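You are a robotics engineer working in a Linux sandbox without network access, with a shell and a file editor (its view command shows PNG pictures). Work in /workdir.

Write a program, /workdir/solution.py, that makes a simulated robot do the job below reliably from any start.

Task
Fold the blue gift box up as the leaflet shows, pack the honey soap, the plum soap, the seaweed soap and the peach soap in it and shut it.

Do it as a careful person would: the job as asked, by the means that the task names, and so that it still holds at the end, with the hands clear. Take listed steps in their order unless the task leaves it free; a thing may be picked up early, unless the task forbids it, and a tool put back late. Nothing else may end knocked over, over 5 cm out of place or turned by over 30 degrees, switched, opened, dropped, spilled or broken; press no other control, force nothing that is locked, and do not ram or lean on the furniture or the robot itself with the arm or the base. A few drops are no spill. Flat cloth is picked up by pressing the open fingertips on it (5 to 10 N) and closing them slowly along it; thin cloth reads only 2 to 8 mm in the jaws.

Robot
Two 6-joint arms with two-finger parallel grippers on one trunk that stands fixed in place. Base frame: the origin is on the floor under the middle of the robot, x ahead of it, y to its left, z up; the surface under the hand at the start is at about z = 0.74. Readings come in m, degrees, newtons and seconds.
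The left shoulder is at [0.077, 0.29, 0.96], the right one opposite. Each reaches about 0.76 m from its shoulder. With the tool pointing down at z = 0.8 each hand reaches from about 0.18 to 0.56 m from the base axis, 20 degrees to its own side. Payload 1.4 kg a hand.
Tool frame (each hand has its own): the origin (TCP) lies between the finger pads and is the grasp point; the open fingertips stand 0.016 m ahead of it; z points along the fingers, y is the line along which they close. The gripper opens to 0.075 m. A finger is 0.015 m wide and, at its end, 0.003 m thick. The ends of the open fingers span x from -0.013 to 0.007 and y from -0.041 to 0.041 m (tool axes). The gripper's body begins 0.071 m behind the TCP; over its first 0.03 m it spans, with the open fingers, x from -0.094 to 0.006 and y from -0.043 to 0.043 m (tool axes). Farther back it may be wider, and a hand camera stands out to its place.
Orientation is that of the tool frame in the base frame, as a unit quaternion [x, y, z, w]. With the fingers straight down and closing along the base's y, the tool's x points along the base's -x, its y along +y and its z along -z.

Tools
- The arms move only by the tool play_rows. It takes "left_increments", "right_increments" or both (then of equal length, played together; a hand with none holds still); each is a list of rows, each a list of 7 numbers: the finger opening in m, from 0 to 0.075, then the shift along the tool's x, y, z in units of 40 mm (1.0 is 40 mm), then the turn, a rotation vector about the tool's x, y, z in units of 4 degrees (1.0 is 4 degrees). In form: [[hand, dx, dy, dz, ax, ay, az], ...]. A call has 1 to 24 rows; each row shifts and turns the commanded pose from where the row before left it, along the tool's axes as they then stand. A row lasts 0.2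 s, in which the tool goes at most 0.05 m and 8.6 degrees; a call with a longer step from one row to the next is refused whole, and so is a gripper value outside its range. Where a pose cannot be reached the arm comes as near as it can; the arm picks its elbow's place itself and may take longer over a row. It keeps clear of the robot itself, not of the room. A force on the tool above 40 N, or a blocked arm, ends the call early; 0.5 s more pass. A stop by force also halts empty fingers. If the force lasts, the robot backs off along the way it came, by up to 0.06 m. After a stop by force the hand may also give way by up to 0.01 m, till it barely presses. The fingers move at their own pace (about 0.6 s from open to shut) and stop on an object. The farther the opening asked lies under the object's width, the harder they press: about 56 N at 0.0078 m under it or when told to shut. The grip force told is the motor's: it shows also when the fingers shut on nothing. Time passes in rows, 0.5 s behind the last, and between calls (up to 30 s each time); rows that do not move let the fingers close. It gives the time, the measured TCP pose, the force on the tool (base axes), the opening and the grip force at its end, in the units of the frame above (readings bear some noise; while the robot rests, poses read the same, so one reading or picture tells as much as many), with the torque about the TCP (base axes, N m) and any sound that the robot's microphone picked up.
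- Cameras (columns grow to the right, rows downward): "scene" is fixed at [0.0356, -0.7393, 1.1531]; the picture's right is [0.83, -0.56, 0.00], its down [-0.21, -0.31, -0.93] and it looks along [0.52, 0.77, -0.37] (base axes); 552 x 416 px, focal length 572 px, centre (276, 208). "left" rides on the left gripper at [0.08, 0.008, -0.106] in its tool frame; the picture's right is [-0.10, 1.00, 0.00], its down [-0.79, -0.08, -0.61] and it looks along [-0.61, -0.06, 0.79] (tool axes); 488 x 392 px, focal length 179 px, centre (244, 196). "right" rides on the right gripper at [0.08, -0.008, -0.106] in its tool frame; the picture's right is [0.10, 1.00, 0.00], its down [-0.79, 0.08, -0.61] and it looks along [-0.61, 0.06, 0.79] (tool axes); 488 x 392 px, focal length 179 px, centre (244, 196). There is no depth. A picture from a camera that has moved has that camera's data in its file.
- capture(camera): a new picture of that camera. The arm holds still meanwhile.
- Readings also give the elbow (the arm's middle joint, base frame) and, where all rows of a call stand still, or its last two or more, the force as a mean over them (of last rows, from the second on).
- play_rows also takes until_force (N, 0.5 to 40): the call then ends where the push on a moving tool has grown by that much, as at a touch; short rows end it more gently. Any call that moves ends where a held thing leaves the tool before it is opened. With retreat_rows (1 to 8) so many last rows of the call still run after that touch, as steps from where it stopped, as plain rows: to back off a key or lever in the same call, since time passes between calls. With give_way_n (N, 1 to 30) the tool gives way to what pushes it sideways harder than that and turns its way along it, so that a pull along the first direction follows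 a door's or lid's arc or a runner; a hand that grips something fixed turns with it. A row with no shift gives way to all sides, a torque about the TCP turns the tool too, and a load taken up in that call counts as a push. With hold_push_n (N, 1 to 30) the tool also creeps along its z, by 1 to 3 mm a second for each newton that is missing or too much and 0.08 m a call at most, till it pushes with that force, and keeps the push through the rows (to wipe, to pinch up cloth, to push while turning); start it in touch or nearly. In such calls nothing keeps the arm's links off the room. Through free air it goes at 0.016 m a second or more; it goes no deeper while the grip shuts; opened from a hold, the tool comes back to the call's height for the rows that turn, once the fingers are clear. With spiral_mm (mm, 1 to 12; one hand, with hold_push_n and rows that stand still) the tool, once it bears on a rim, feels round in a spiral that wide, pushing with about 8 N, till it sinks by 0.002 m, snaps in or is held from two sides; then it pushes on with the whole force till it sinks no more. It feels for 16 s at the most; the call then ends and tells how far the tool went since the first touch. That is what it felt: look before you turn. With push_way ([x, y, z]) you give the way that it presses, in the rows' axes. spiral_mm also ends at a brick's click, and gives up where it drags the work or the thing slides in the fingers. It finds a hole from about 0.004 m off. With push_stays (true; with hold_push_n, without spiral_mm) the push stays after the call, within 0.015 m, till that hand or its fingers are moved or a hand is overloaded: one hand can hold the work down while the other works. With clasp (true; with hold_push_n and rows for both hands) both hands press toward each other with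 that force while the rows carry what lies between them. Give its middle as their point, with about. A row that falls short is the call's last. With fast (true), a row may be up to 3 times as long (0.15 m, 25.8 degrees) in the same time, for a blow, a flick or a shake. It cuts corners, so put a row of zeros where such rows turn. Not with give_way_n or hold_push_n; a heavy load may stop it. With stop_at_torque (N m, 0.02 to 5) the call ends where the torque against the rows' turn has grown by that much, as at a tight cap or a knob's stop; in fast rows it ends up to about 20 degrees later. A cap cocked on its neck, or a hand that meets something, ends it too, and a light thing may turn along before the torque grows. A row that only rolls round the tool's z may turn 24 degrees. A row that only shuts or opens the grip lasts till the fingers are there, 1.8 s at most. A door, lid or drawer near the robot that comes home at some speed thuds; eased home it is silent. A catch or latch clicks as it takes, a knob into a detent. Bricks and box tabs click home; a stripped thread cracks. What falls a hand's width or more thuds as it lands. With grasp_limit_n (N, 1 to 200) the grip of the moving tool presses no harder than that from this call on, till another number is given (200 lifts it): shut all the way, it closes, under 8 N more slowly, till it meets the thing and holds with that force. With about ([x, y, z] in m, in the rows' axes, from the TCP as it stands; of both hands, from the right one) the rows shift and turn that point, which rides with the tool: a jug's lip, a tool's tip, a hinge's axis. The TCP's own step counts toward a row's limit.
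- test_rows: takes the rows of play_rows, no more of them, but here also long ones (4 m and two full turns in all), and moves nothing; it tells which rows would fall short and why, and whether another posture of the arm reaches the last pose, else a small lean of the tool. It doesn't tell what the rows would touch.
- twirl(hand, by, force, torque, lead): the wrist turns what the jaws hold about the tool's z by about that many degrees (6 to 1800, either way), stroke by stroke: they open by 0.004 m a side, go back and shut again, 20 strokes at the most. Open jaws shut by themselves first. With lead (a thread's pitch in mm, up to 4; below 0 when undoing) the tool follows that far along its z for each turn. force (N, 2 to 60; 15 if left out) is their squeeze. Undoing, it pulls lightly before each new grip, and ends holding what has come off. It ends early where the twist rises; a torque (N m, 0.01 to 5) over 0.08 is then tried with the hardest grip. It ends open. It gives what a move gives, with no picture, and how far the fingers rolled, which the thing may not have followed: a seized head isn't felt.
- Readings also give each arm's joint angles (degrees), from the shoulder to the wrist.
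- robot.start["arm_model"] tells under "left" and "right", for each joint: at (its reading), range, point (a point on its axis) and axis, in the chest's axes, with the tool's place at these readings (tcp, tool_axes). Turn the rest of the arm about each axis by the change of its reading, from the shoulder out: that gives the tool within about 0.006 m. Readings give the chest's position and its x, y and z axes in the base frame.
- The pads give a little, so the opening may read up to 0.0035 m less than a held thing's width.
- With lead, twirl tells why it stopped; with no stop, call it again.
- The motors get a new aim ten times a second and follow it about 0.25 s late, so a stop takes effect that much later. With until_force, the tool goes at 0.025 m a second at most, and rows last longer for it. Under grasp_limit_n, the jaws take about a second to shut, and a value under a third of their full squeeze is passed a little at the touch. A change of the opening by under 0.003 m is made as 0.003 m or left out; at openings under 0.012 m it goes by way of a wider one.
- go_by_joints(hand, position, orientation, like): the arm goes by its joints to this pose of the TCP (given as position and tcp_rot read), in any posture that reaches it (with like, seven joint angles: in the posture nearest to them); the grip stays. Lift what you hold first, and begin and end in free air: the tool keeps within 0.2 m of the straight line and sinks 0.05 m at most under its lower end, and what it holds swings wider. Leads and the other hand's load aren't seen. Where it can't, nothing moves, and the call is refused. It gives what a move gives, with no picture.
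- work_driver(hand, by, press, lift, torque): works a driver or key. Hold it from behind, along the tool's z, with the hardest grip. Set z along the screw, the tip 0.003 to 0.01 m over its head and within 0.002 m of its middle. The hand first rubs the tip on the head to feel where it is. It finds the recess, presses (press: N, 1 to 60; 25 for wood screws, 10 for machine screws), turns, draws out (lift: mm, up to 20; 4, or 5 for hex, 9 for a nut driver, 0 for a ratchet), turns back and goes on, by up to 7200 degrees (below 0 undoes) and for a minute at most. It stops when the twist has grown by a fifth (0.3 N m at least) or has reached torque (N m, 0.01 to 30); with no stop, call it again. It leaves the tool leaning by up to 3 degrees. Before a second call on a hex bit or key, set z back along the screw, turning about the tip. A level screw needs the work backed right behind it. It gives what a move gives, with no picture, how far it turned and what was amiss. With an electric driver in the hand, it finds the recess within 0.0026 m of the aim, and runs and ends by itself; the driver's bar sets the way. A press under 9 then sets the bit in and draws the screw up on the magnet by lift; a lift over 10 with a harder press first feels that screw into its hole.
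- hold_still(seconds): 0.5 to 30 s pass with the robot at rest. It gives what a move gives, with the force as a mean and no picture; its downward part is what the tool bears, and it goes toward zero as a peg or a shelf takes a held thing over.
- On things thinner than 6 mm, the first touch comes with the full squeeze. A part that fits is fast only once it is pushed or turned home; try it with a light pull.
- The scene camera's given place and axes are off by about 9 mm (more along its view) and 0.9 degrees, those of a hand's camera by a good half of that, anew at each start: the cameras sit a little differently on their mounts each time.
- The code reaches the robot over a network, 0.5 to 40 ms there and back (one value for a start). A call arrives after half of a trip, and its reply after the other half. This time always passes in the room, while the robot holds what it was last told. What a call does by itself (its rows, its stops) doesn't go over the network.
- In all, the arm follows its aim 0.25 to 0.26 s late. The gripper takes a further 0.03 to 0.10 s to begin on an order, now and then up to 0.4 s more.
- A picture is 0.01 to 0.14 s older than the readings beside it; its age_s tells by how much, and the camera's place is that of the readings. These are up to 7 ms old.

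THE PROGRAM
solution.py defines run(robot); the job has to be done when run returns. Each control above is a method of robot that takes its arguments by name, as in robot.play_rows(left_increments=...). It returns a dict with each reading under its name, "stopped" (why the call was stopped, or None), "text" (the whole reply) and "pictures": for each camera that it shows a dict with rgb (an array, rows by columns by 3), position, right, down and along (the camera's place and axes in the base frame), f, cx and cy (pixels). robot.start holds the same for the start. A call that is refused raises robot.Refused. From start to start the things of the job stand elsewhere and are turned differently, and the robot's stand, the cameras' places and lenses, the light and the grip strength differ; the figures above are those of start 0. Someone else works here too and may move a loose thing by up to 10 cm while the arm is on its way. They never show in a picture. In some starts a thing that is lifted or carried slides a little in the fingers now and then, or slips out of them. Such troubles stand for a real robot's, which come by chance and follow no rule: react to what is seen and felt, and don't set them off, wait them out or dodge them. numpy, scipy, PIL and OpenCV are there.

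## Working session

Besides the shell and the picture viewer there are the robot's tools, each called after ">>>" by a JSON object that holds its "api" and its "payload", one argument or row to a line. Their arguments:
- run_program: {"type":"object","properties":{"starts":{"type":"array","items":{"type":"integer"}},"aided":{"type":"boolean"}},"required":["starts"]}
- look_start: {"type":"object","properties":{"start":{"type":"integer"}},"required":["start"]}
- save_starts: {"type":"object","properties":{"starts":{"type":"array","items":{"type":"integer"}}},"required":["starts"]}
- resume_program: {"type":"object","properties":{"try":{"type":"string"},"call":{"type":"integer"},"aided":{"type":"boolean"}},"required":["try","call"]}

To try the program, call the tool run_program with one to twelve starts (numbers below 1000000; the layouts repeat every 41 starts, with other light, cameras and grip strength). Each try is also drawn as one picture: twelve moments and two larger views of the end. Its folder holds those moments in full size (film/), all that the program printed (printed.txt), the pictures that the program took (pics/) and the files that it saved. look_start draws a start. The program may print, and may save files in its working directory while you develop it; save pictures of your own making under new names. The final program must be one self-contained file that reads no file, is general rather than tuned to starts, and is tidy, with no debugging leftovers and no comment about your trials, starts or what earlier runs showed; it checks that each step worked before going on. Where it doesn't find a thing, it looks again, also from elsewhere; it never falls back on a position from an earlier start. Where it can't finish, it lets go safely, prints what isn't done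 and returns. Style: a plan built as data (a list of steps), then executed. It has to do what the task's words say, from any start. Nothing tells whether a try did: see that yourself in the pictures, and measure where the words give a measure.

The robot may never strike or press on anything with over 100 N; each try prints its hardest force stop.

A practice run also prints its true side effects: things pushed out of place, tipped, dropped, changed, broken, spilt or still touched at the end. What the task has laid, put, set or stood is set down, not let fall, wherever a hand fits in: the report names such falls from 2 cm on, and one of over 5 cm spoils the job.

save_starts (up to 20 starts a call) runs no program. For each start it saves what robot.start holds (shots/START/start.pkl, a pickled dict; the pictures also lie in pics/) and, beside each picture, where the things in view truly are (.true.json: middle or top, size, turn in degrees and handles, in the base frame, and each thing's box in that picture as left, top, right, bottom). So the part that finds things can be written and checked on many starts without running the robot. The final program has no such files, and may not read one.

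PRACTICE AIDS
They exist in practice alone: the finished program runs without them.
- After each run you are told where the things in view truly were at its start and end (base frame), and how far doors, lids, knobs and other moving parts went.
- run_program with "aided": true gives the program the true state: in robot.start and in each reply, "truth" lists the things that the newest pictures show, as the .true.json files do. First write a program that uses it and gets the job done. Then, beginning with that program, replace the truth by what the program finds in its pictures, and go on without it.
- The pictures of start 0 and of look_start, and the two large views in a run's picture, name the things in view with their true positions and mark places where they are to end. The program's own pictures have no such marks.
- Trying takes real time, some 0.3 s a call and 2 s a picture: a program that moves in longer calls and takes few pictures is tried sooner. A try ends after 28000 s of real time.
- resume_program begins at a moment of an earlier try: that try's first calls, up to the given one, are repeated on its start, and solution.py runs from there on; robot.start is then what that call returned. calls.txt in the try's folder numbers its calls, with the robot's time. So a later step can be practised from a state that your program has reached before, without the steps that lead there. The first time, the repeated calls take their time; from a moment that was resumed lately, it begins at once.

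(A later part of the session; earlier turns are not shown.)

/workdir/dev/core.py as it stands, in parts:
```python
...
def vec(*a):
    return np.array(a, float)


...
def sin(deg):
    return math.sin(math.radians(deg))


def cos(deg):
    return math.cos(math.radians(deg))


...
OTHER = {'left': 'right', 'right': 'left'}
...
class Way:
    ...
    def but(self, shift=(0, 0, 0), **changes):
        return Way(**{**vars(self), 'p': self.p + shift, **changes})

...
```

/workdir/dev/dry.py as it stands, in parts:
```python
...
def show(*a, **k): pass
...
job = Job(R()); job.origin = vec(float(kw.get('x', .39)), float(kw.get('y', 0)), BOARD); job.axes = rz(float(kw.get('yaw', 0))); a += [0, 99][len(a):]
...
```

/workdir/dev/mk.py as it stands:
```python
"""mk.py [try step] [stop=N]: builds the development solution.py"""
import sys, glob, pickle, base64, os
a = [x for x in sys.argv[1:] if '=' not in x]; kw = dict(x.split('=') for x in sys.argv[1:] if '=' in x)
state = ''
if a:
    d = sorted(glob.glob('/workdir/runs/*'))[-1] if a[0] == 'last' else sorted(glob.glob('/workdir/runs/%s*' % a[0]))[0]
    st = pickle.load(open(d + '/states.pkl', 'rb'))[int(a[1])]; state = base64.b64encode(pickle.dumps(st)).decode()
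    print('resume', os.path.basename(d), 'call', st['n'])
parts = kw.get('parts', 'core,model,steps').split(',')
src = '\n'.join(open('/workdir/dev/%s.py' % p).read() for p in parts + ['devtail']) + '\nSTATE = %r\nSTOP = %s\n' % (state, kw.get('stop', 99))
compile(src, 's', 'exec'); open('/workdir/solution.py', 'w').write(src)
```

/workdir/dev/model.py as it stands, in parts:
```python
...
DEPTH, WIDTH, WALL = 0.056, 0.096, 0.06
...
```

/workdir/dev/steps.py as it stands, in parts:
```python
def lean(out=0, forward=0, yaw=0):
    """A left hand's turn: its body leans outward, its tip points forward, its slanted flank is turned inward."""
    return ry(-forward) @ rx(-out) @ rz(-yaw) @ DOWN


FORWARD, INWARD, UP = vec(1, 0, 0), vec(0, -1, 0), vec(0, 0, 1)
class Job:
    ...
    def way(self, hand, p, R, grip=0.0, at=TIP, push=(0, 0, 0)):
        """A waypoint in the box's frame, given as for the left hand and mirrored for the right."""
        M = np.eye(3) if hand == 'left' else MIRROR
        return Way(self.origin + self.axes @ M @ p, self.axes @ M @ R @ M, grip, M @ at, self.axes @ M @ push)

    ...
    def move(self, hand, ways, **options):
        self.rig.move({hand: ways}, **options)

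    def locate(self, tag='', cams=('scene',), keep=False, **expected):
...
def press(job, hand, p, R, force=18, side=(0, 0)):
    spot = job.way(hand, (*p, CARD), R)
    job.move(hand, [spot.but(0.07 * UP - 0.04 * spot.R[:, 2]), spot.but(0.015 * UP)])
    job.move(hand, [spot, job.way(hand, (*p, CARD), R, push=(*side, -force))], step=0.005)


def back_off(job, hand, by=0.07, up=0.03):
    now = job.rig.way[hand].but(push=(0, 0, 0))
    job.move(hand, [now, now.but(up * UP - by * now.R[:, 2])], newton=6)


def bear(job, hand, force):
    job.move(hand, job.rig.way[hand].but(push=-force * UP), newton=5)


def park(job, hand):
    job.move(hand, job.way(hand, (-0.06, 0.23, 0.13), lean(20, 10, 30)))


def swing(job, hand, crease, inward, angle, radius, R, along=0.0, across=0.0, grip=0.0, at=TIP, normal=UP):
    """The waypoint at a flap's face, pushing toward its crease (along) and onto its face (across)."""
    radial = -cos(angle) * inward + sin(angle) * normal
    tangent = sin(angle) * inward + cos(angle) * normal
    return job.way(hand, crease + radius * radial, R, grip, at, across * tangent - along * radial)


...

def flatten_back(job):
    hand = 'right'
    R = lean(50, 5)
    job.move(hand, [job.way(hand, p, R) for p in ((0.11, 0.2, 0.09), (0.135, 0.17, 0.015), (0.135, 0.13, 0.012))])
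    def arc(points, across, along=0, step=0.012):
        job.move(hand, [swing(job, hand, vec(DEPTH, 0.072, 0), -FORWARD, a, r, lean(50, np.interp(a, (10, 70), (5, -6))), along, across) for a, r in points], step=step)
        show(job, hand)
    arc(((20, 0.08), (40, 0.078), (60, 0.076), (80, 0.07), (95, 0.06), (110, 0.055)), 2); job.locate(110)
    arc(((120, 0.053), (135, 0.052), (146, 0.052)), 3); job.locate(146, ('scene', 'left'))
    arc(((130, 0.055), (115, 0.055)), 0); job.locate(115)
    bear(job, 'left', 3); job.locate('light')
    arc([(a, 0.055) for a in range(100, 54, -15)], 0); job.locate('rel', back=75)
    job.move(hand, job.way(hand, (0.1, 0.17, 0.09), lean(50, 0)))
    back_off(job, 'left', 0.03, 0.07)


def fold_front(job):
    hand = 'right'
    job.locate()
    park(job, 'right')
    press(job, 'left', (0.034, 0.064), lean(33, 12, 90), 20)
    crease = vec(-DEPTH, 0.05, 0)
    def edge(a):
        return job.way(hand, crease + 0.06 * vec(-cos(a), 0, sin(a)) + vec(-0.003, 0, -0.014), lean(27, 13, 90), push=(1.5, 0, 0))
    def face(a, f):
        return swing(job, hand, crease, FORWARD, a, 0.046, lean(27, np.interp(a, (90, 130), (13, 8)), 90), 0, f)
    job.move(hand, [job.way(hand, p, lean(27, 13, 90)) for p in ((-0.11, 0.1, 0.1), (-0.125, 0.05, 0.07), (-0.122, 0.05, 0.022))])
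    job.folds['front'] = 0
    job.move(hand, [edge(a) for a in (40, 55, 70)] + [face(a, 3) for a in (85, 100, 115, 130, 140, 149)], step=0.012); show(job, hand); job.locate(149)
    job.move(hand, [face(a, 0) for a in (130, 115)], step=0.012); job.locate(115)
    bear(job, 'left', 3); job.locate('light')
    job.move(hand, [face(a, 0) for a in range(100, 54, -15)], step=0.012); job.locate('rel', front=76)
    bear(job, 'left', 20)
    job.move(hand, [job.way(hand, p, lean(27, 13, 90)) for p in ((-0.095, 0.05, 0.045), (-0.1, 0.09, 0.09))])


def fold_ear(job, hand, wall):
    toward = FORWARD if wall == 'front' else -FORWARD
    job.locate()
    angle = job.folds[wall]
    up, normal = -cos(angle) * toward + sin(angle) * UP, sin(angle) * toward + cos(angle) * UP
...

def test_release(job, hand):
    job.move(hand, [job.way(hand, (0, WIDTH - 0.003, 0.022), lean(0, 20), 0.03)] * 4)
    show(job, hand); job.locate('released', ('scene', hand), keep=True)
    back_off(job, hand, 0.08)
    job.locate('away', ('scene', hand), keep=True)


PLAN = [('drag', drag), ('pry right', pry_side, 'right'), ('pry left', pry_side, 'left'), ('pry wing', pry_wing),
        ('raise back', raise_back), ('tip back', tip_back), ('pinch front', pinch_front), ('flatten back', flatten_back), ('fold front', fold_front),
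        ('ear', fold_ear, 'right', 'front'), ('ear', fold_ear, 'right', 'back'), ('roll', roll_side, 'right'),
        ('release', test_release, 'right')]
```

>>> {"api": "resume_program", "payload": {
  "try": "032_start23",
  "call": 112,
  "aided": true
}}

```text
start 23: the program ran to its end; ended at 318 s after 80 calls; force stops 0; side effects: gift box is still touched; gift box right roll is still touched; picture: runs/039_start23/film.png
truly, at the start (base frame, m): blue gift box middle [0.444, -0.01, 0.75], turned -90.0 degrees; honey soap middle [0.576, 0.369, 0.758], turned -109.0 degrees; blue gift box inside top [0.448, -0.01, 0.751], turned -90.0 degrees; plum soap middle [0.37, -0.324, 0.758], turned -51.0 degrees; seaweed soap middle [0.493, 0.327, 0.758], turned 129.0 degrees; peach soap middle [0.5, -0.272, 0.758], turned 41.0 degrees; blue gift box right front ear middle [0.36, -0.128, 0.75], turned to -0.0 degrees (shut 90.0, open 0.0); blue gift box front wall middle [0.358, -0.01, 0.75], turned to 0.0 degrees (shut 90.0, open 0.0); blue gift box right outer wall middle [0.444, -0.136, 0.75], turned to 0.0 degrees (shut 90.0, open 0.0); blue gift box right wall top middle [0.444, -0.168, 0.75], turned to -0.0 degrees (shut 90.0, open 0.0); blue gift box left front ear middle [0.36, 0.108, 0.75], turned to -0.0 degrees (shut 90.0, open 0.0); blue gift box right inner wall middle [0.444, -0.2, 0.75], turned to -0.0 degrees (shut 90.0, open 0.0); blue gift box left outer wall middle [0.444, 0.116, 0.75], turned to 0.0 degrees (shut 90.0, open 0.0); blue gift box right back ear middle [0.528, -0.128, 0.75], turned to 0.0 degrees (shut 90.0, open 0.0); blue gift box back wall middle [0.53, -0.01, 0.75], turned to -0.0 degrees (shut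 90.0, open 0.0); gift box work board middle [0.528, -0.01, 0.744], turned -90.0 degrees
truly, at the end (base frame, m): blue gift box middle [0.402, -0.012, 0.75], turned -88.0 degrees; blue gift box inside top [0.406, -0.012, 0.751], turned -88.0 degrees; plum soap middle [0.371, -0.324, 0.758], turned -51.0 degrees; seaweed soap middle [0.493, 0.327, 0.758], turned 129.0 degrees; peach soap middle [0.501, -0.272, 0.758], turned 41.0 degrees; blue gift box right outer wall middle [0.405, -0.1, 0.779], turned to 104.8 degrees (shut 90.0, open 0.0); blue gift box right wall top middle [0.405, -0.092, 0.81], turned to 0.8 degrees (shut 90.0, open 0.0); blue gift box right inner wall middle [0.404, -0.064, 0.824], turned to 52.3 degrees (shut 90.0, open 0.0); blue gift box right front ear middle [0.351, -0.097, 0.786], turned to 114.6 degrees (shut 90.0, open 0.0); blue gift box right back ear middle [0.463, -0.094, 0.786], turned to 113.2 degrees (shut 90.0, open 0.0); blue gift box left outer wall middle [0.398, 0.114, 0.75], turned to 0.5 degrees (shut 90.0, open 0.0); blue gift box left back ear middle [0.473, 0.109, 0.771], turned to 0.0 degrees (shut 90.0, open 0.0); blue gift box back wall middle [0.478, -0.009, 0.773], turned to 48.4 degrees (shut 90.0, open 0.0); blue gift box left wall top middle [0.396, 0.146, 0.75], turned to -0.2 degrees (shut 90.0, open 0.0); blue gift box left front ear middle [0.325, 0.103, 0.773], turned to -2.1 degrees (shut 90.0, open 0.0); blue gift box front wall middle [0.329, -0.015, 0.774], turned to 54.6 degrees (shut 90.0, open 0.0)
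truly, parts that move: blue gift box right front ear turns from 90 (shut) to 0 (open) degrees: -0 at the start, -11.8 to 154.5 on the way, 114.6 at the end; blue gift box front wall turns from 90 (shut) to 0 (open) degrees: 0 at the start, 0 to 145.2 on the way, 54.6 at the end; blue gift box right outer wall turns from 90 (shut) to 0 (open) degrees: 0 at the start, 0 to 129.9 on the way, 104.8 at the end; blue gift box right wall top turns from 90 (shut) to 0 (open) degrees: -0 at the start, -0 to 13.4 on the way, 0.8 at the end; blue gift box left front ear turns from 90 (shut) to 0 (open) degrees: -0 at the start, -11.8 to -0 on the way, -2.1 at the end; blue gift box right inner wall turns from 90 (shut) to 0 (open) degrees: -0 at the start, -0 to 88 on the way, 52.3 at the end; blue gift box left outer wall turns from 90 (shut) to 0 (open) degrees: 0 at the start, 0 to 0.9 on the way, 0.5 at the end; blue gift box right back ear turns from 90 (shut) to 0 (open) degrees: 0 at the start, 0 to 151.8 on the way, 113.2 at the end
```

```bash
cd /workdir; dev/log | cut -c1-170 | sed 's/liw=24 //; s/rwt=1 //; s/, 0.75\]/]/'
```

```text
STEP 6 pinch front #112
  #115 at bw=29 riw=20 rlw=26 [0.4, -0.012, 0.777] -90.0 29
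 t224  r [-70. -66.  79.] err [3. 0. 4.] F [ 1.2  0.5 -2. ] g1.1
  #117 shut bw=28 fw=22 riw=20 rlw=26 [0.4, -0.012, 0.777] -90.0 29
 t230  r [-79. -66.  33.] err [-2. -1. -2.] F [ 0.9 -0.2 -2.9] g1.1
  #120 up bw=28 fw=55 riw=20 rlw=26 [0.393, -0.015] -90.0 
  #124 done bw=28 fw=42 riw=20 rlw=26 [0.393, -0.015] -90.0 
STEP 7 flatten back #124
 t247  r [ 37. -72.  52.] err [ 7. -2.  2.] F [-2.6  1.1 -1.6] g0.0
  #127 110 bw=118 fw=42 l=-6 riw=20 rlw=28 [0.397, -0.012] -88.0 
 t248  r [ 13. -72.  29.] err [18. -1.  8.] F [-4.1  1.3 -4.6] g0.0
  #130 146 bw=135 fw=42 l=-24 riw=20 rlw=28 [0.397, -0.012] -88.0 
   NOTE 131 the left forearm leant on something, up to 7 N
 t250  r [ 33. -72.  50.] err [ 1. -1.  3.] F [-0.  1. -1.] g0.0
  #132 115 bw=134 fw=42 l=-24 riw=20 rlw=28 [0.397, -0.013] -88.0 
   NOTE 133 the left forearm leant on something, up to 8 N
  #134 light bw=124 fw=42 l=-24 riw=20 rlw=28 [0.4, -0.014] -88.0 
   NOTE 135 the left forearm leant on something, up to 5 N
 t253  r [ 88. -72.  45.] err [-1.  1.  3.] F [ 0.4  0.2 -0.7] g0.0
  #136 rel bw=124 fw=42 l=-24 riw=20 rlw=28 [0.4, -0.014] -88.0 
   NOTE 137 the left forearm leant on something, up to 5 N
   NOTE 138 the left forearm leant on something, up to 6 N
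STEP 8 fold front #138
  #139  bw=124 fw=42 l=-8 riw=20 rlw=28 [0.4, -0.014] -88.0 
 t269  r [-17. -50.  24.] err [-6. -2.  7.] F [ 4.1  2.2 -8.9] g0.0
  #145 149 bw=64 fw=145 lfe=-12 l=-6 rfe=-12 riw=20 rlw=28 [0.401, -0.014] -88.0 
  #147 115 bw=64 fw=122 lfe=-2 l=-6 rfe=-2 riw=20 rlw=28 [0.401, -0.014] -88.0 
  #149 light bw=64 fw=122 lfe=-2 l=-6 rfe=-2 riw=20 rlw=28 [0.401, -0.014] -88.0 
  #151 rel bw=64 fw=74 lfe=-2 l=-6 rfe=-2 riw=20 rlw=28 [0.401, -0.014] -88.0 
STEP 9 ear #153
  #154  bw=64 fw=74 lfe=-2 l=-6 rfe=-2 riw=20 rlw=28 [0.401, -0.014] -88.0 
 t282  r [-40. -70.  28.] err [-24. -38.   2.] F [  1.7  10.4 -10.7] g0.0
  #158 135 bw=64 fw=94 lfe=-2 l=-6 rfe=28 riw=20 rlw=28 rwt=3 [0.401, -0.014] -88.0 
  #161 rel bw=64 fw=74 lfe=-2 l=-6 rfe=12 riw=20 rlw=28 rwt=3 [0.401, -0.014] -88.0 
STEP 10 ear #161
  #162  bw=64 fw=74 lfe=-2 l=-6 rfe=12 riw=20 rlw=28 rwt=3 [0.401, -0.014] -88.0 
 t293  r [ 45. -70.  30.] err [ 0. -1.  3.] F [ 1.5  1.7 -2.3] g0.0
  #166 135 bw=53 fw=74 lfe=-2 l=-6 rbe=136 rfe=12 riw=20 rlw=56 rwt=3 [0.401, -0.014] -88.0 
  #169 rel bw=54 fw=74 lfe=-2 l=-6 rbe=69 rfe=12 riw=20 rlw=56 rwt=3 [0.401, -0.014] -88.0 
STEP 11 roll #169
 t304  r [  0. -98.  44.] err [ 3. -3. -0.] F [ 0.1  3.4 -0.1] g0.0
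  #173 up bw=54 fw=74 lfe=-2 l=-6 rbe=87 rfe=87 riw=21 rlw=56 row=86 rwt=2 [0.402, -0.013] -88.0 
 t306  r [  0. -97.  44.] err [-2.  3.  2.] F [ 0.4  1.4 -0.4] g59.9
  #176 open bw=54 fw=74 lfe=-2 l=-6 rbe=101 rfe=100 riw=27 rlw=56 row=97 rwt=6 [0.402, -0.013] -88.0 
 t309  r [  0. -97.  40.] err [-2.  9.  6.] F [ 0.6  0.2 -1.3] g57.3
  #179 68 bw=54 fw=54 lfe=-2 l=-6 rbe=115 rfe=115 riw=44 rlw=56 row=106 rwt=11 [0.402, -0.013] -88.0 
 t311  r [  0. -97.  34.] err [-5. 17. 11.] F [ 2.  -0.2 -3.9] g51.4
  #182 100 bw=59 fw=59 lfe=-2 l=-6 rbe=132 rfe=132 riw=54 rlw=56 row=114 rwt=11 [0.402, -0.013] -88.0 
 t314  r [  0. -97.  26.] err [-2. 30. 22.] F [  4.4  -0.4 -10.2] g31.1
  #185 140 bw=66 fw=66 lfe=-2 l=-6 rbe=148 rfe=148 riw=65 rlw=56 row=121 rwt=9 [0.402, -0.013] -88.0 
 t316  r [  0. -97.  22.] err [ 6. 39. 24.] F [ 3.7 -2.3 -9.6] g12.9
  #188 168 bw=53 fw=56 lfe=-2 l=-6 rbe=152 rfe=154 riw=88 rlw=56 row=130 rwt=13 [0.402, -0.013] -88.0 
   NOTE 189 stopped in row 6 (right hand): the held thing left the tool; the commanded pose is now the measured one
FAILED Trouble('a move ended early: stopped in row 6 (right hand): the held thing left the tool; the commanded pose is now the measured one')
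[('roll_side', 'job.move(hand, [job.way(hand, (0, WIDTH - 0.003, 0.022), lean(0, 20))]'), ('move', 'self.rig.move({hand: ways}, **options)')]
  #192 end bw=48 fw=55 lfe=-2 l=-6 rbe=113 rfe=115 riw=52 rlw=56 row=105 [0.402, -0.012] -88.0 
```

```bash
cd /workdir
python3 - <<'E'
s=open('dev/steps.py').read()
a=s.index("def flatten_back"); b=s.index("def test_release")
s=s[:a]+'''def flatten_back(job):
    hand = 'right'
    R = lean(50, 5)
    job.move(hand, [job.way(hand, p, R) for p in ((0.11, 0.2, 0.09), (0.135, 0.17, 0.015), (0.135, 0.13, 0.012))])
    def arc(points, across, along=0, step=0.012):
        job.move(hand, [swing(job, hand, vec(DEPTH, 0.072, 0), -FORWARD, a, r, lean(50, np.interp(a, (10, 70), (5, -6))), along, across) for a, r in points], step=step)
        show(job, hand)
    arc(((20, 0.08), (40, 0.078), (60, 0.076), (80, 0.07), (95, 0.06), (108, 0.055)), 2); job.locate(108)
    arc([(a, 0.055) for a in range(95, 34, -15)], 0); job.locate('rel', back=55)
    job.move(hand, job.way(hand, (0.1, 0.2, 0.07), lean(50, 0)))
    back_off(job, 'left', 0.03, 0.07)


def hold_base(job, hand):
    job.locate()
    park(job, OTHER[hand])
    press(job, hand, (0.04, 0.064), lean(33, 5, 90), 20)


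def let_go(job, hand):
    back_off(job, hand, 0.04, 0.07)


def fold_front(job):
    hand = 'right'
    crease = vec(-DEPTH, 0.05, 0)
    def edge(a):
        return job.way(hand, crease + 0.06 * vec(-cos(a), 0, sin(a)) + vec(-0.003, 0, -0.014), lean(27, 13, 90), push=(1.5, 0, 0))
    def face(a, f):
        return swing(job, hand, crease, FORWARD, a, 0.048, lean(27, np.interp(a, (90, 130), (13, 8)), 90), 0, f)
    job.move(hand, [job.way(hand, p, lean(27, 13, 90)) for p in ((-0.11, 0.1, 0.1), (-0.128, 0.05, 0.07), (-0.125, 0.05, 0.018))])
    job.folds['front'] = 0
    job.move(hand, [edge(a) for a in (35, 55, 70)] + [face(a, 3) for a in (85, 100, 115, 130)] + [face(145, 6), face(160, 14)], step=0.012); show(job, hand); job.locate(160)
    job.move(hand, face(172, 24), step=0.012); show(job, hand); job.locate(172)
    job.move(hand, [face(a, 0) for a in (150, 130, 115)], step=0.012, newton=5); job.locate(115)
    bear(job, 'left', 3)
    job.move(hand, [face(a, 0) for a in range(100, 69, -15)], step=0.012); job.locate('rel', front=90)
    bear(job, 'left', 20)
    job.move(hand, [job.way(hand, p, lean(27, 13, 90)) for p in ((-0.085, 0.05, 0.05), (-0.1, 0.09, 0.09))])


def fold_front_ear(job, hand):
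    job.locate()
    crease, grip = vec(-DEPTH, 0.0935, 0.016), 0.05

    def at(a, force, radius=0.034):
        R = lean(np.interp(a, (30, 120), (33, 22)), np.interp(a, (0, 100), (22, 3)), 90)
        return swing(job, hand, crease, INWARD, a, radius, R, 0, force, grip, vec(0.002, grip / 2 + 0.0015, 0.016), FORWARD)

    start = at(-62, 0, 0.04).but(0.008 * UP)
    job.move(hand, [start.but(0.07 * UP), start])
    job.folds[hand + ' front ear'] = 100
    job.move(hand, [at(-40, 0).but(0.006 * UP), at(-20, 0.5)] + [at(a, 1) for a in range(0, 61, 15)], step=0.01); show(job, hand); job.locate(60, keep=True)
    job.move(hand, [at(a, 1) for a in range(75, 136, 15)], step=0.01); show(job, hand); job.locate(135, keep=True)
    pinch = job.way(hand, (-DEPTH + 0.001, 0.068, 0.018), lean(22, 0, 90))
    job.move(hand, [pinch] * 4); show(job, hand); job.locate('pinch', ('scene', hand), keep=True)
    wide = pinch.but(grip=0.03)
    job.move(hand, [wide] * 2 + [wide.but(0.03 * UP), wide.but(0.075 * UP)], step=0.015)
    job.locate('rel', ('scene', hand))


def fold_back_ear(job, hand):
    job.locate()
    angle = job.folds['back']
    up, normal = cos(angle) * FORWARD + sin(angle) * UP, -sin(angle) * FORWARD + cos(angle) * UP
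    crease = vec(DEPTH, 0.0935, 0) + 0.024 * up

    def at(a, force, radius=0.034):
        R = lean(*(np.interp(a, (0, 60, 120), turns) for turns in ((52, 45, 30), (0, 10, 12), (0, 35, 70))))
        return swing(job, hand, crease, INWARD, a, radius, R, 0, force, normal=normal)

    start = at(-18, 0, 0.037)
    job.move(hand, [job.way(hand, (0.05, 0.2, 0.1), lean(35, 5, 30)), start.but(-0.08 * start.R[:, 2]), start.but(-0.04 * start.R[:, 2]), start])
    job.folds[hand + ' back ear'] = 100
    job.move(hand, [at(a, 1) for a in range(0, 136, 15)], step=0.01); show(job, hand); job.locate(135, keep=True)
    job.move(hand, [at(a, 1.3) for a in (150, 168)], step=0.01); show(job, hand); job.locate(168, ('scene', hand), keep=True)
    job.move(hand, [at(a, 0) for a in range(150, 74, -15)], step=0.015)
    back_off(job, hand, 0.06, 0.05)
    job.locate('rel', ('scene', hand))


def hold_by_ear(job, hand):
    job.locate()

    def grasp(angle, grip, back=0.0, force=0):
        up, normal = cos(angle) * FORWARD + sin(angle) * UP, -sin(angle) * FORWARD + cos(angle) * UP
        R = lean(0, angle - 55)
        p = vec(DEPTH, 0.0915, 0) + 0.038 * up + 0.031 * normal - back * R[:, 2]
        return job.way(hand, p, R, grip, vec(0, 0, 0), -force * UP)

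    angle = job.folds['back']
    job.move(hand, [grasp(angle, 0.04, 0.08), grasp(angle, 0.04, 0.04)])
    job.move(hand, grasp(angle, 0.04), step=0.012)
    job.move(hand, [grasp(angle, 0)] * 4); show(job, hand); job.locate('pinched', ('scene', hand), keep=True)
    job.move(hand, [grasp(a, 0, 0, 2) for a in np.linspace(angle, 92, 5)] + [grasp(92, 0, 0, 12)], step=0.01, turn=5)
    show(job, hand); job.locate('upright', ('scene', hand), back=90)


def roll_side(job, hand):
    job.locate()
    crease, R = vec(-0.012, WIDTH, 0), lean(52, 10)
    job.move(hand, [job.way(hand, p, R) for p in ((-0.012, 0.24, 0.09), (-0.012, 0.24, 0.02), (-0.012, 0.235, 0.009))], step=0.02)
    job.move(hand, [job.way(hand, (-0.012, y, 0.008), R, push=(0, -1.5, 0)) for y in (0.19, 0.15)]
             + [swing(job, hand, crease, INWARD, a, 0.044, lean(np.interp(a, (20, 80), (52, 70)), 10 + a / 6), 0, 1.3) for a in (15, 35, 55, 75, 86)], step=0.012)
    show(job, hand); job.locate('up', ('scene', hand), keep=True)

    def jaws(fold, low, part=1.0):
        y, z = 0.004 + 0.042 * sin(fold), 0.062 + 0.042 * cos(fold) - low
        grip = part * math.hypot(y, z)
        return job.way(hand, (-0.012, WIDTH + 0.002, low), lean(math.degrees(math.atan2(z, y)), 25), grip, vec(0.002, grip / 2, 0.016), np.interp(fold, (90, 150), (1, 0)) * INWARD)

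    job.move(hand, [jaws(28, 0.044, part) for part in np.linspace(0.1, 1, 8)])
    show(job, hand); job.locate('open', ('scene', hand), keep=True)
    for part in (range(32, 69, 4), range(72, 101, 4), range(104, 141, 4), range(144, 169, 4)):
        job.move(hand, [jaws(a, np.interp(a, (50, 160), (0.044, 0.022))) for a in part])
        show(job, hand); job.locate(part[-1], ('scene', hand), keep=True)
    job.move(hand, [job.way(hand, (-0.012, WIDTH - 0.003, 0.022), lean(0, 25))] * 8, grasp_limit_n=20)
    show(job, hand); job.locate('shut', ('scene', hand), keep=True)
    job.folds.update({hand + ' outer': 90, hand + ' top': 90, hand + ' inner': 90})


'''+s[b:]
a=s.index("PLAN = ")
s=s[:a].replace("(0, WIDTH - 0.003, 0.022), lean(0, 20), 0.03)","(-0.012, WIDTH - 0.003, 0.022), lean(0, 25), 0.03)")+'''PLAN = [('drag', drag), ('pry right', pry_side, 'right'), ('pry left', pry_side, 'left'), ('pry wing', pry_wing),
        ('raise back', raise_back), ('tip back', tip_back), ('pinch front', pinch_front), ('flatten back', flatten_back),
        ('hold', hold_base, 'left'), ('fold front', fold_front), ('ear', fold_front_ear, 'right'), ('ear', fold_back_ear, 'right'), ('go', let_go, 'left'),
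        ('hold', hold_base, 'right'), ('ear', fold_front_ear, 'left'), ('ear', fold_back_ear, 'left'), ('by ear', hold_by_ear, 'left'), ('go', let_go, 'right'),
        ('roll', roll_side, 'right'), ('release', test_release, 'right')]
'''
open('dev/steps.py','w').write(s)
E
python3 dev/dry.py 7 19 | tail -n +7 | grep -v "finger/[a-z]* [a-z]* ear': .}" ; python3 dev/mk.py 039_start23 7 stop=12
```

```text
7 flatten back
8 hold
9 fold front
10 ear
11 ear
12 go
13 hold
14 ear
15 ear
16 by ear
    hold_by_ear 264 {'l palm/lid': 6, 'l palm/tuck': 7, 'l palm/left wing': 0, 'l finger/lid': 0, 'l wrist/tuck': 4, 'l finger/left wing': 1}
    hold_by_ear 265 {'l finger/lid': 1, 'l wrist/tuck': 4, 'l finger/left back ear': 0, 'l finger/left wing': 1}
    hold_by_ear 266 {'l finger/lid': 1, 'l wrist/tuck': 4, 'l finger/left back ear': 0, 'l finger/left wing': 1, 'l palm/lid': 0, 'l palm/left wing': 0}
17 go
    back_off 44 {'r finger/back': 3, 'r palm/lid': 2, 'r wrist/tuck': -9, 'r finger/right back ear': 0, 'r wrist/right wing': -14, 'r palm/tuck': 1, 'r finger/right wing': 0}
18 roll
    roll_side 273 {'r finger/right wing': 0, 'r low palm': 25}
    roll_side 274 {'r low palm': 24, 'r finger/right inner': 0, 'r palm/right inner': 6, 'r low cam': 20}
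    roll_side 283 {'r low cam': 22}
    roll_side 286 {'r finger/right wing': 0}
    roll_side 286 {'r finger/right wing': 0, 'r palm/right wing': 0}
    roll_side 286 {'r palm/right wing': 0, 'r finger/right front ear': 3, 'GAP': 23}
    roll_side 288 {'r finger/right front ear': 0, 'r palm/right wing': 1}
19 release
    test_release 294 {'r finger/right front ear': 8, 'r palm/right wing': 1}
    back_off 44 {'r finger/right front ear': 8, 'r palm/right wing': 1}
resume 039_start23 call 124
```

```bash
cd /workdir && wc -l dev/*.py
```

```text
  202 dev/core.py
    9 dev/des.py
   54 dev/devtail.py
   67 dev/dry.py
   29 dev/e1.py
   57 dev/fitcoll.py
   34 dev/kin.py
   68 dev/lib0.py
  121 dev/lib1.py
   11 dev/mk.py
   48 dev/model.py
   13 dev/opt.py
   20 dev/rect.py
   25 dev/sheet.py
  304 dev/steps.py
   25 dev/x_pry.py
   12 dev/x_t.py
 1099 total
```

```bash
cd /workdir && cat dev/core.py dev/model.py
```

```text
import math

import cv2
import numpy as np
from scipy.optimize import least_squares
from scipy.spatial.transform import Rotation


def vec(*a):
    return np.array(a, float)


def rot(axis, deg):
    x, y, z = np.asarray(axis, float) / np.linalg.norm(axis)
    k = np.array([[0, -z, y], [z, 0, -x], [-y, x, 0]])
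    return np.eye(3) + sin(deg) * k + (1 - cos(deg)) * k @ k


def sin(deg):
    return math.sin(math.radians(deg))


def cos(deg):
    return math.cos(math.radians(deg))


def rx(deg):
    return rot((1, 0, 0), deg)


def ry(deg):
    return rot((0, 1, 0), deg)


def rz(deg):
    return rot((0, 0, 1), deg)


def rotvec(R):
    return Rotation.from_matrix(R).as_rotvec()


def turned(v):
    return Rotation.from_rotvec(v).as_matrix()


def wrap(deg):
    return (deg + 180) % 360 - 180


HANDS = ('left', 'right')
SIDE = {'left': 1, 'right': -1}
OTHER = {'left': 'right', 'right': 'left'}
DOWN = np.diag([-1.0, 1.0, -1.0])
TIP = vec(0.002, 0, 0.016)
JOINTS = [0, 1, 3, 4, 5, 6]
JOINT_STIFFNESS = vec(80, 80, 80, 11, 10, 10)


class Trouble(Exception):
    """A move or a step did not go as planned."""


class Arm:
    """Kinematics of one arm."""

    def __init__(self, model, chest, chest_axes):
        self.at = np.array(model['at'])[JOINTS]
        self.range = np.array(model['range'])[JOINTS]
        self.point = np.array(model['point'])[JOINTS] @ chest_axes + chest
        self.axis = np.array(model['axis'])[JOINTS] @ chest_axes
        self.axis /= np.linalg.norm(self.axis, axis=1)[:, None]
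        self.tcp = np.array(model['tcp']) @ chest_axes + chest
        self.axes = Rotation.from_matrix((np.array(model['tool_axes']) @ chest_axes).T).as_matrix()

    def forward(self, q):
        R, t, points, axes = np.eye(3), np.zeros(3), [], []
        for point, axis, angle in zip(self.point, self.axis, q - self.at):
            points.append(R @ point + t)
            axes.append(R @ axis)
            turn = rot(axis, angle)
            t = t + R @ (point - turn @ point)
            R = R @ turn
        return R @ self.tcp + t, R @ self.axes, np.array(points), np.array(axes)

    def inverse(self, p, R, q):
        for _ in range(60):
            at, axes_at, points, axes = self.forward(q)
            error = np.r_[p - at, 0.2 * rotvec(R @ axes_at.T)]
            if np.linalg.norm(error) < 5e-5:
                break
            J = np.r_[np.cross(axes, at - points).T, 0.2 * axes.T]
            step = np.degrees(np.linalg.solve(J.T @ J + 1e-4 * np.eye(6), J.T @ error))
            q = np.clip(q + step * min(1, 15 / abs(step).max()), self.range[:, 0], self.range[:, 1])
        return q, np.linalg.norm(error)


class Way:
    """A waypoint: the tool's point `at` goes to p, turned as R, with that opening, pushing with `push`."""

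    def __init__(self, p, R, grip=0.0, at=TIP, push=(0, 0, 0)):
        self.p, self.R, self.grip = np.array(p, float), R, grip
        self.at, self.push = np.array(at, float), np.array(push, float)

    def but(self, shift=(0, 0, 0), **changes):
        return Way(**{**vars(self), 'p': self.p + shift, **changes})

    def toward(self, end, part):
        p = self.p + self.R @ (end.at - self.at)
        return Way(p + part * (end.p - p), self.R @ turned(part * rotvec(self.R.T @ end.R)),
                   end.grip, end.at, self.push + part * (end.push - self.push))


class Rig:
    """Moves both hands through waypoints and keeps track of what they were told."""

    def __init__(self, robot):
        self.robot, self.last = robot, robot.start
        chest, axes = np.array(self.last['chest position']), np.array(self.last['chest axes'])
        self.arm = {h: Arm(self.last['arm_model'][h], chest, axes) for h in HANDS}
        self.told, self.way, self.q = {}, {}, {}
        for hand in HANDS:
            self.sync(hand, min(0.075, self.opening(hand)))

    def pose(self, hand):
        return np.array(self.last[hand + '_position']), Rotation.from_quat(self.last[hand + '_tcp_rot']).as_matrix()

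    def joints(self, hand):
        return np.array(self.last[hand + '_joint angles'])[JOINTS]

    def opening(self, hand):
        return self.last[hand + '_grip_width']

    def point(self, hand):
        p, R = self.pose(hand)
        return p + R @ self.way[hand].at

    def sync(self, hand, grip):
        p, R = self.told[hand] = self.pose(hand)
        self.q[hand] = self.joints(hand)
        self.way[hand] = Way(p + R @ TIP, R, grip)

    def aim(self, hand, way):
        """The pose to ask for, so that the soft joints push as the waypoint says."""
        arm, p = self.arm[hand], way.p - way.R @ way.at
        q, error = arm.inverse(p, way.R, self.q[hand])
        if error > 1e-3:
            raise Trouble('the %s hand cannot reach %s' % (hand, way.p.round(3)))
        self.q[hand] = q
        if not way.push.any():
            return p, way.R
        a, A, points, axes = arm.forward(q)
        b, B = arm.forward(q + np.degrees(np.cross(axes, way.p - points) @ way.push / JOINT_STIFFNESS))[:2]
        return p + b - a, B @ A.T @ way.R

    def push(self, hand):
        """The force of the tool, from how far its joints trail their aim."""
        arm, q = self.arm[hand], self.joints(hand)
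        a, A, points, axes = arm.forward(q)
        (p, R), (told_p, told_R) = self.pose(hand), self.told[hand]
        lag = np.radians(arm.inverse(a + told_p - p, told_R @ R.T @ A, q)[0] - q)
        weight = vec(1, 1, 1, 4, 4, 4)
        levers = np.cross(axes, a + A @ self.way[hand].at - points)
        return np.linalg.lstsq(levers * weight[:, None], weight * JOINT_STIFFNESS * lag, rcond=None)[0]

    def torque(self, hand):
        """The torque on the tool about its working point."""
        lever = self.pose(hand)[0] - self.point(hand)
        return np.array(self.last[hand + '_ft_torque']) + np.cross(lever, self.last[hand + '_ft_force'])

    def move(self, ways, step=0.03, turn=8, newton=3.0, **options):
        """Plays lists of waypoints, by hand, side by side. step, turn and newton limit the change per row."""
        ways = {h: w if isinstance(w, list) else [w] for h, w in ways.items()}
        told, now, rows = dict(self.told), dict(self.way), {h: [] for h in ways}
        for k in range(max(map(len, ways.values()))):
            ends = {h: w[min(k, len(w) - 1)] for h, w in ways.items()}
            count = 1
            for h, end in ends.items():
                start = now[h].toward(end, 0)
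                count = max(count, np.linalg.norm(end.p - start.p) / step, np.linalg.norm(end.push - start.push) / newton,
                            np.degrees(np.linalg.norm(rotvec(start.R.T @ end.R))) / turn)
            count = math.ceil(count - 1e-6)
            for i in range(1, count + 1):
                aims = {h: self.aim(h, now[h].toward(end, i / count)) for h, end in ends.items()}
                parts = math.ceil(max(max(np.linalg.norm(p - told[h][0]) / 0.048, 1,
                                          np.degrees(np.linalg.norm(rotvec(told[h][1].T @ R))) / 8.4)
                                      for h, (p, R) in aims.items()))
                for h, (p, R) in aims.items():
                    shift, spin, axes = (p - told[h][0]) / parts, rotvec(told[h][1].T @ R) / parts, told[h][1]
                    for _ in range(parts):
                        rows[h].append([float(ends[h].grip), *(axes.T @ shift / 0.04), *(np.degrees(spin) / 4)])
                        axes = axes @ turned(spin)
                    told[h] = p, R
            now.update(ends)
        self.told, self.way = told, now
        for i in range(0, len(next(iter(rows.values()))), 24):
            self.last = self.robot.play_rows(**{h + '_increments': r[i:i + 24] for h, r in rows.items()}, **options)
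            if self.last['stopped'] or 'out of reach' in self.last['text']:
                for h in ways:
                    self.sync(h, now[h].grip)
                raise Trouble('a move ended early: %s' % (self.last['stopped'] or 'out of reach'))


# The box. Its frame: origin under the middle of the base, x toward the lid, y along the creases of the long walls.
BOARD = 0.749
CARD = 0.002
DEPTH, WIDTH, WALL = 0.056, 0.096, 0.06
MIRROR = np.diag([1.0, -1.0, 1.0])


def both_sides(half):
    return half + [(x, -y) for x, y in reversed(half)]


def make_panels():
    """name: (parent, a point of its crease, the way from the crease into the panel, outline), all as the blank lies flat."""
    panels = {
        'base': (None, (0, 0), (1, 0), both_sides([(-0.056, 0.096), (0.056, 0.096)])),
        'front': ('base', (-0.056, 0), (-1, 0), both_sides([(-0.1156, 0.0935), (-0.056, 0.0935)])),
        'back': ('base', (0.056, 0), (1, 0), both_sides([(0.056, 0.0935), (0.116, 0.0935)])),
        'lid': ('back', (0.116, 0), (1, 0), both_sides([(0.116, 0.0878), (0.2257, 0.0878)])),
        'tuck': ('lid', (0.2257, 0), (1, 0), both_sides([(0.2257, 0.086), (0.26, 0.086), (0.273, 0.08), (0.279, 0.066)])),
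    }
    for side, s in SIDE.items():
        for name, parent, y, outline in (
                ('outer', 'base', 0.096, [(-0.056, 0.096), (-0.056, 0.156), (0.056, 0.156), (0.056, 0.096)]),
                ('top', side + ' outer', 0.156, [(-0.056, 0.156), (-0.056, 0.1606), (0.056, 0.1606), (0.056, 0.156)]),
                ('inner', side + ' top', 0.1606, [(-0.053, 0.1606), (-0.053, 0.2195), (0.053, 0.2195), (0.053, 0.1606)]),
                ('front ear', 'front', 0.0935, [(-0.058, 0.0935), (-0.06, 0.1425), (-0.1, 0.1425), (-0.114, 0.116), (-0.115, 0.0935)]),
                ('back ear', 'back', 0.0935, [(0.058, 0.0935), (0.06, 0.1425), (0.1, 0.1425), (0.114, 0.116), (0.115, 0.0935)]),
                ('wing', 'lid', 0.0878, [(0.118, 0.0878), (0.133, 0.112), (0.152, 0.128), (0.176, 0.136), (0.202, 0.136), (0.223, 0.0878)])):
            panels[side + ' ' + name] = (parent, (0, s * y), (0, s), [(a, s * b) for a, b in outline])
    return panels


PANELS = make_panels()


def panel_frames(folds):
    """Where each panel stands in the box's frame, as (R, t), with the creases folded by these angles."""
    frames = {}
    for name, (parent, crease, outward, _) in PANELS.items():
        if parent is None:
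            frames[name] = np.eye(3), np.zeros(3)
            continue
        R, t = frames[parent]
        point, turn = vec(*crease, CARD / 2), rot((outward[1], -outward[0], 0), folds.get(name, 0))
        frames[name] = R @ turn, t + R @ (point - turn @ point)
    return frames
```

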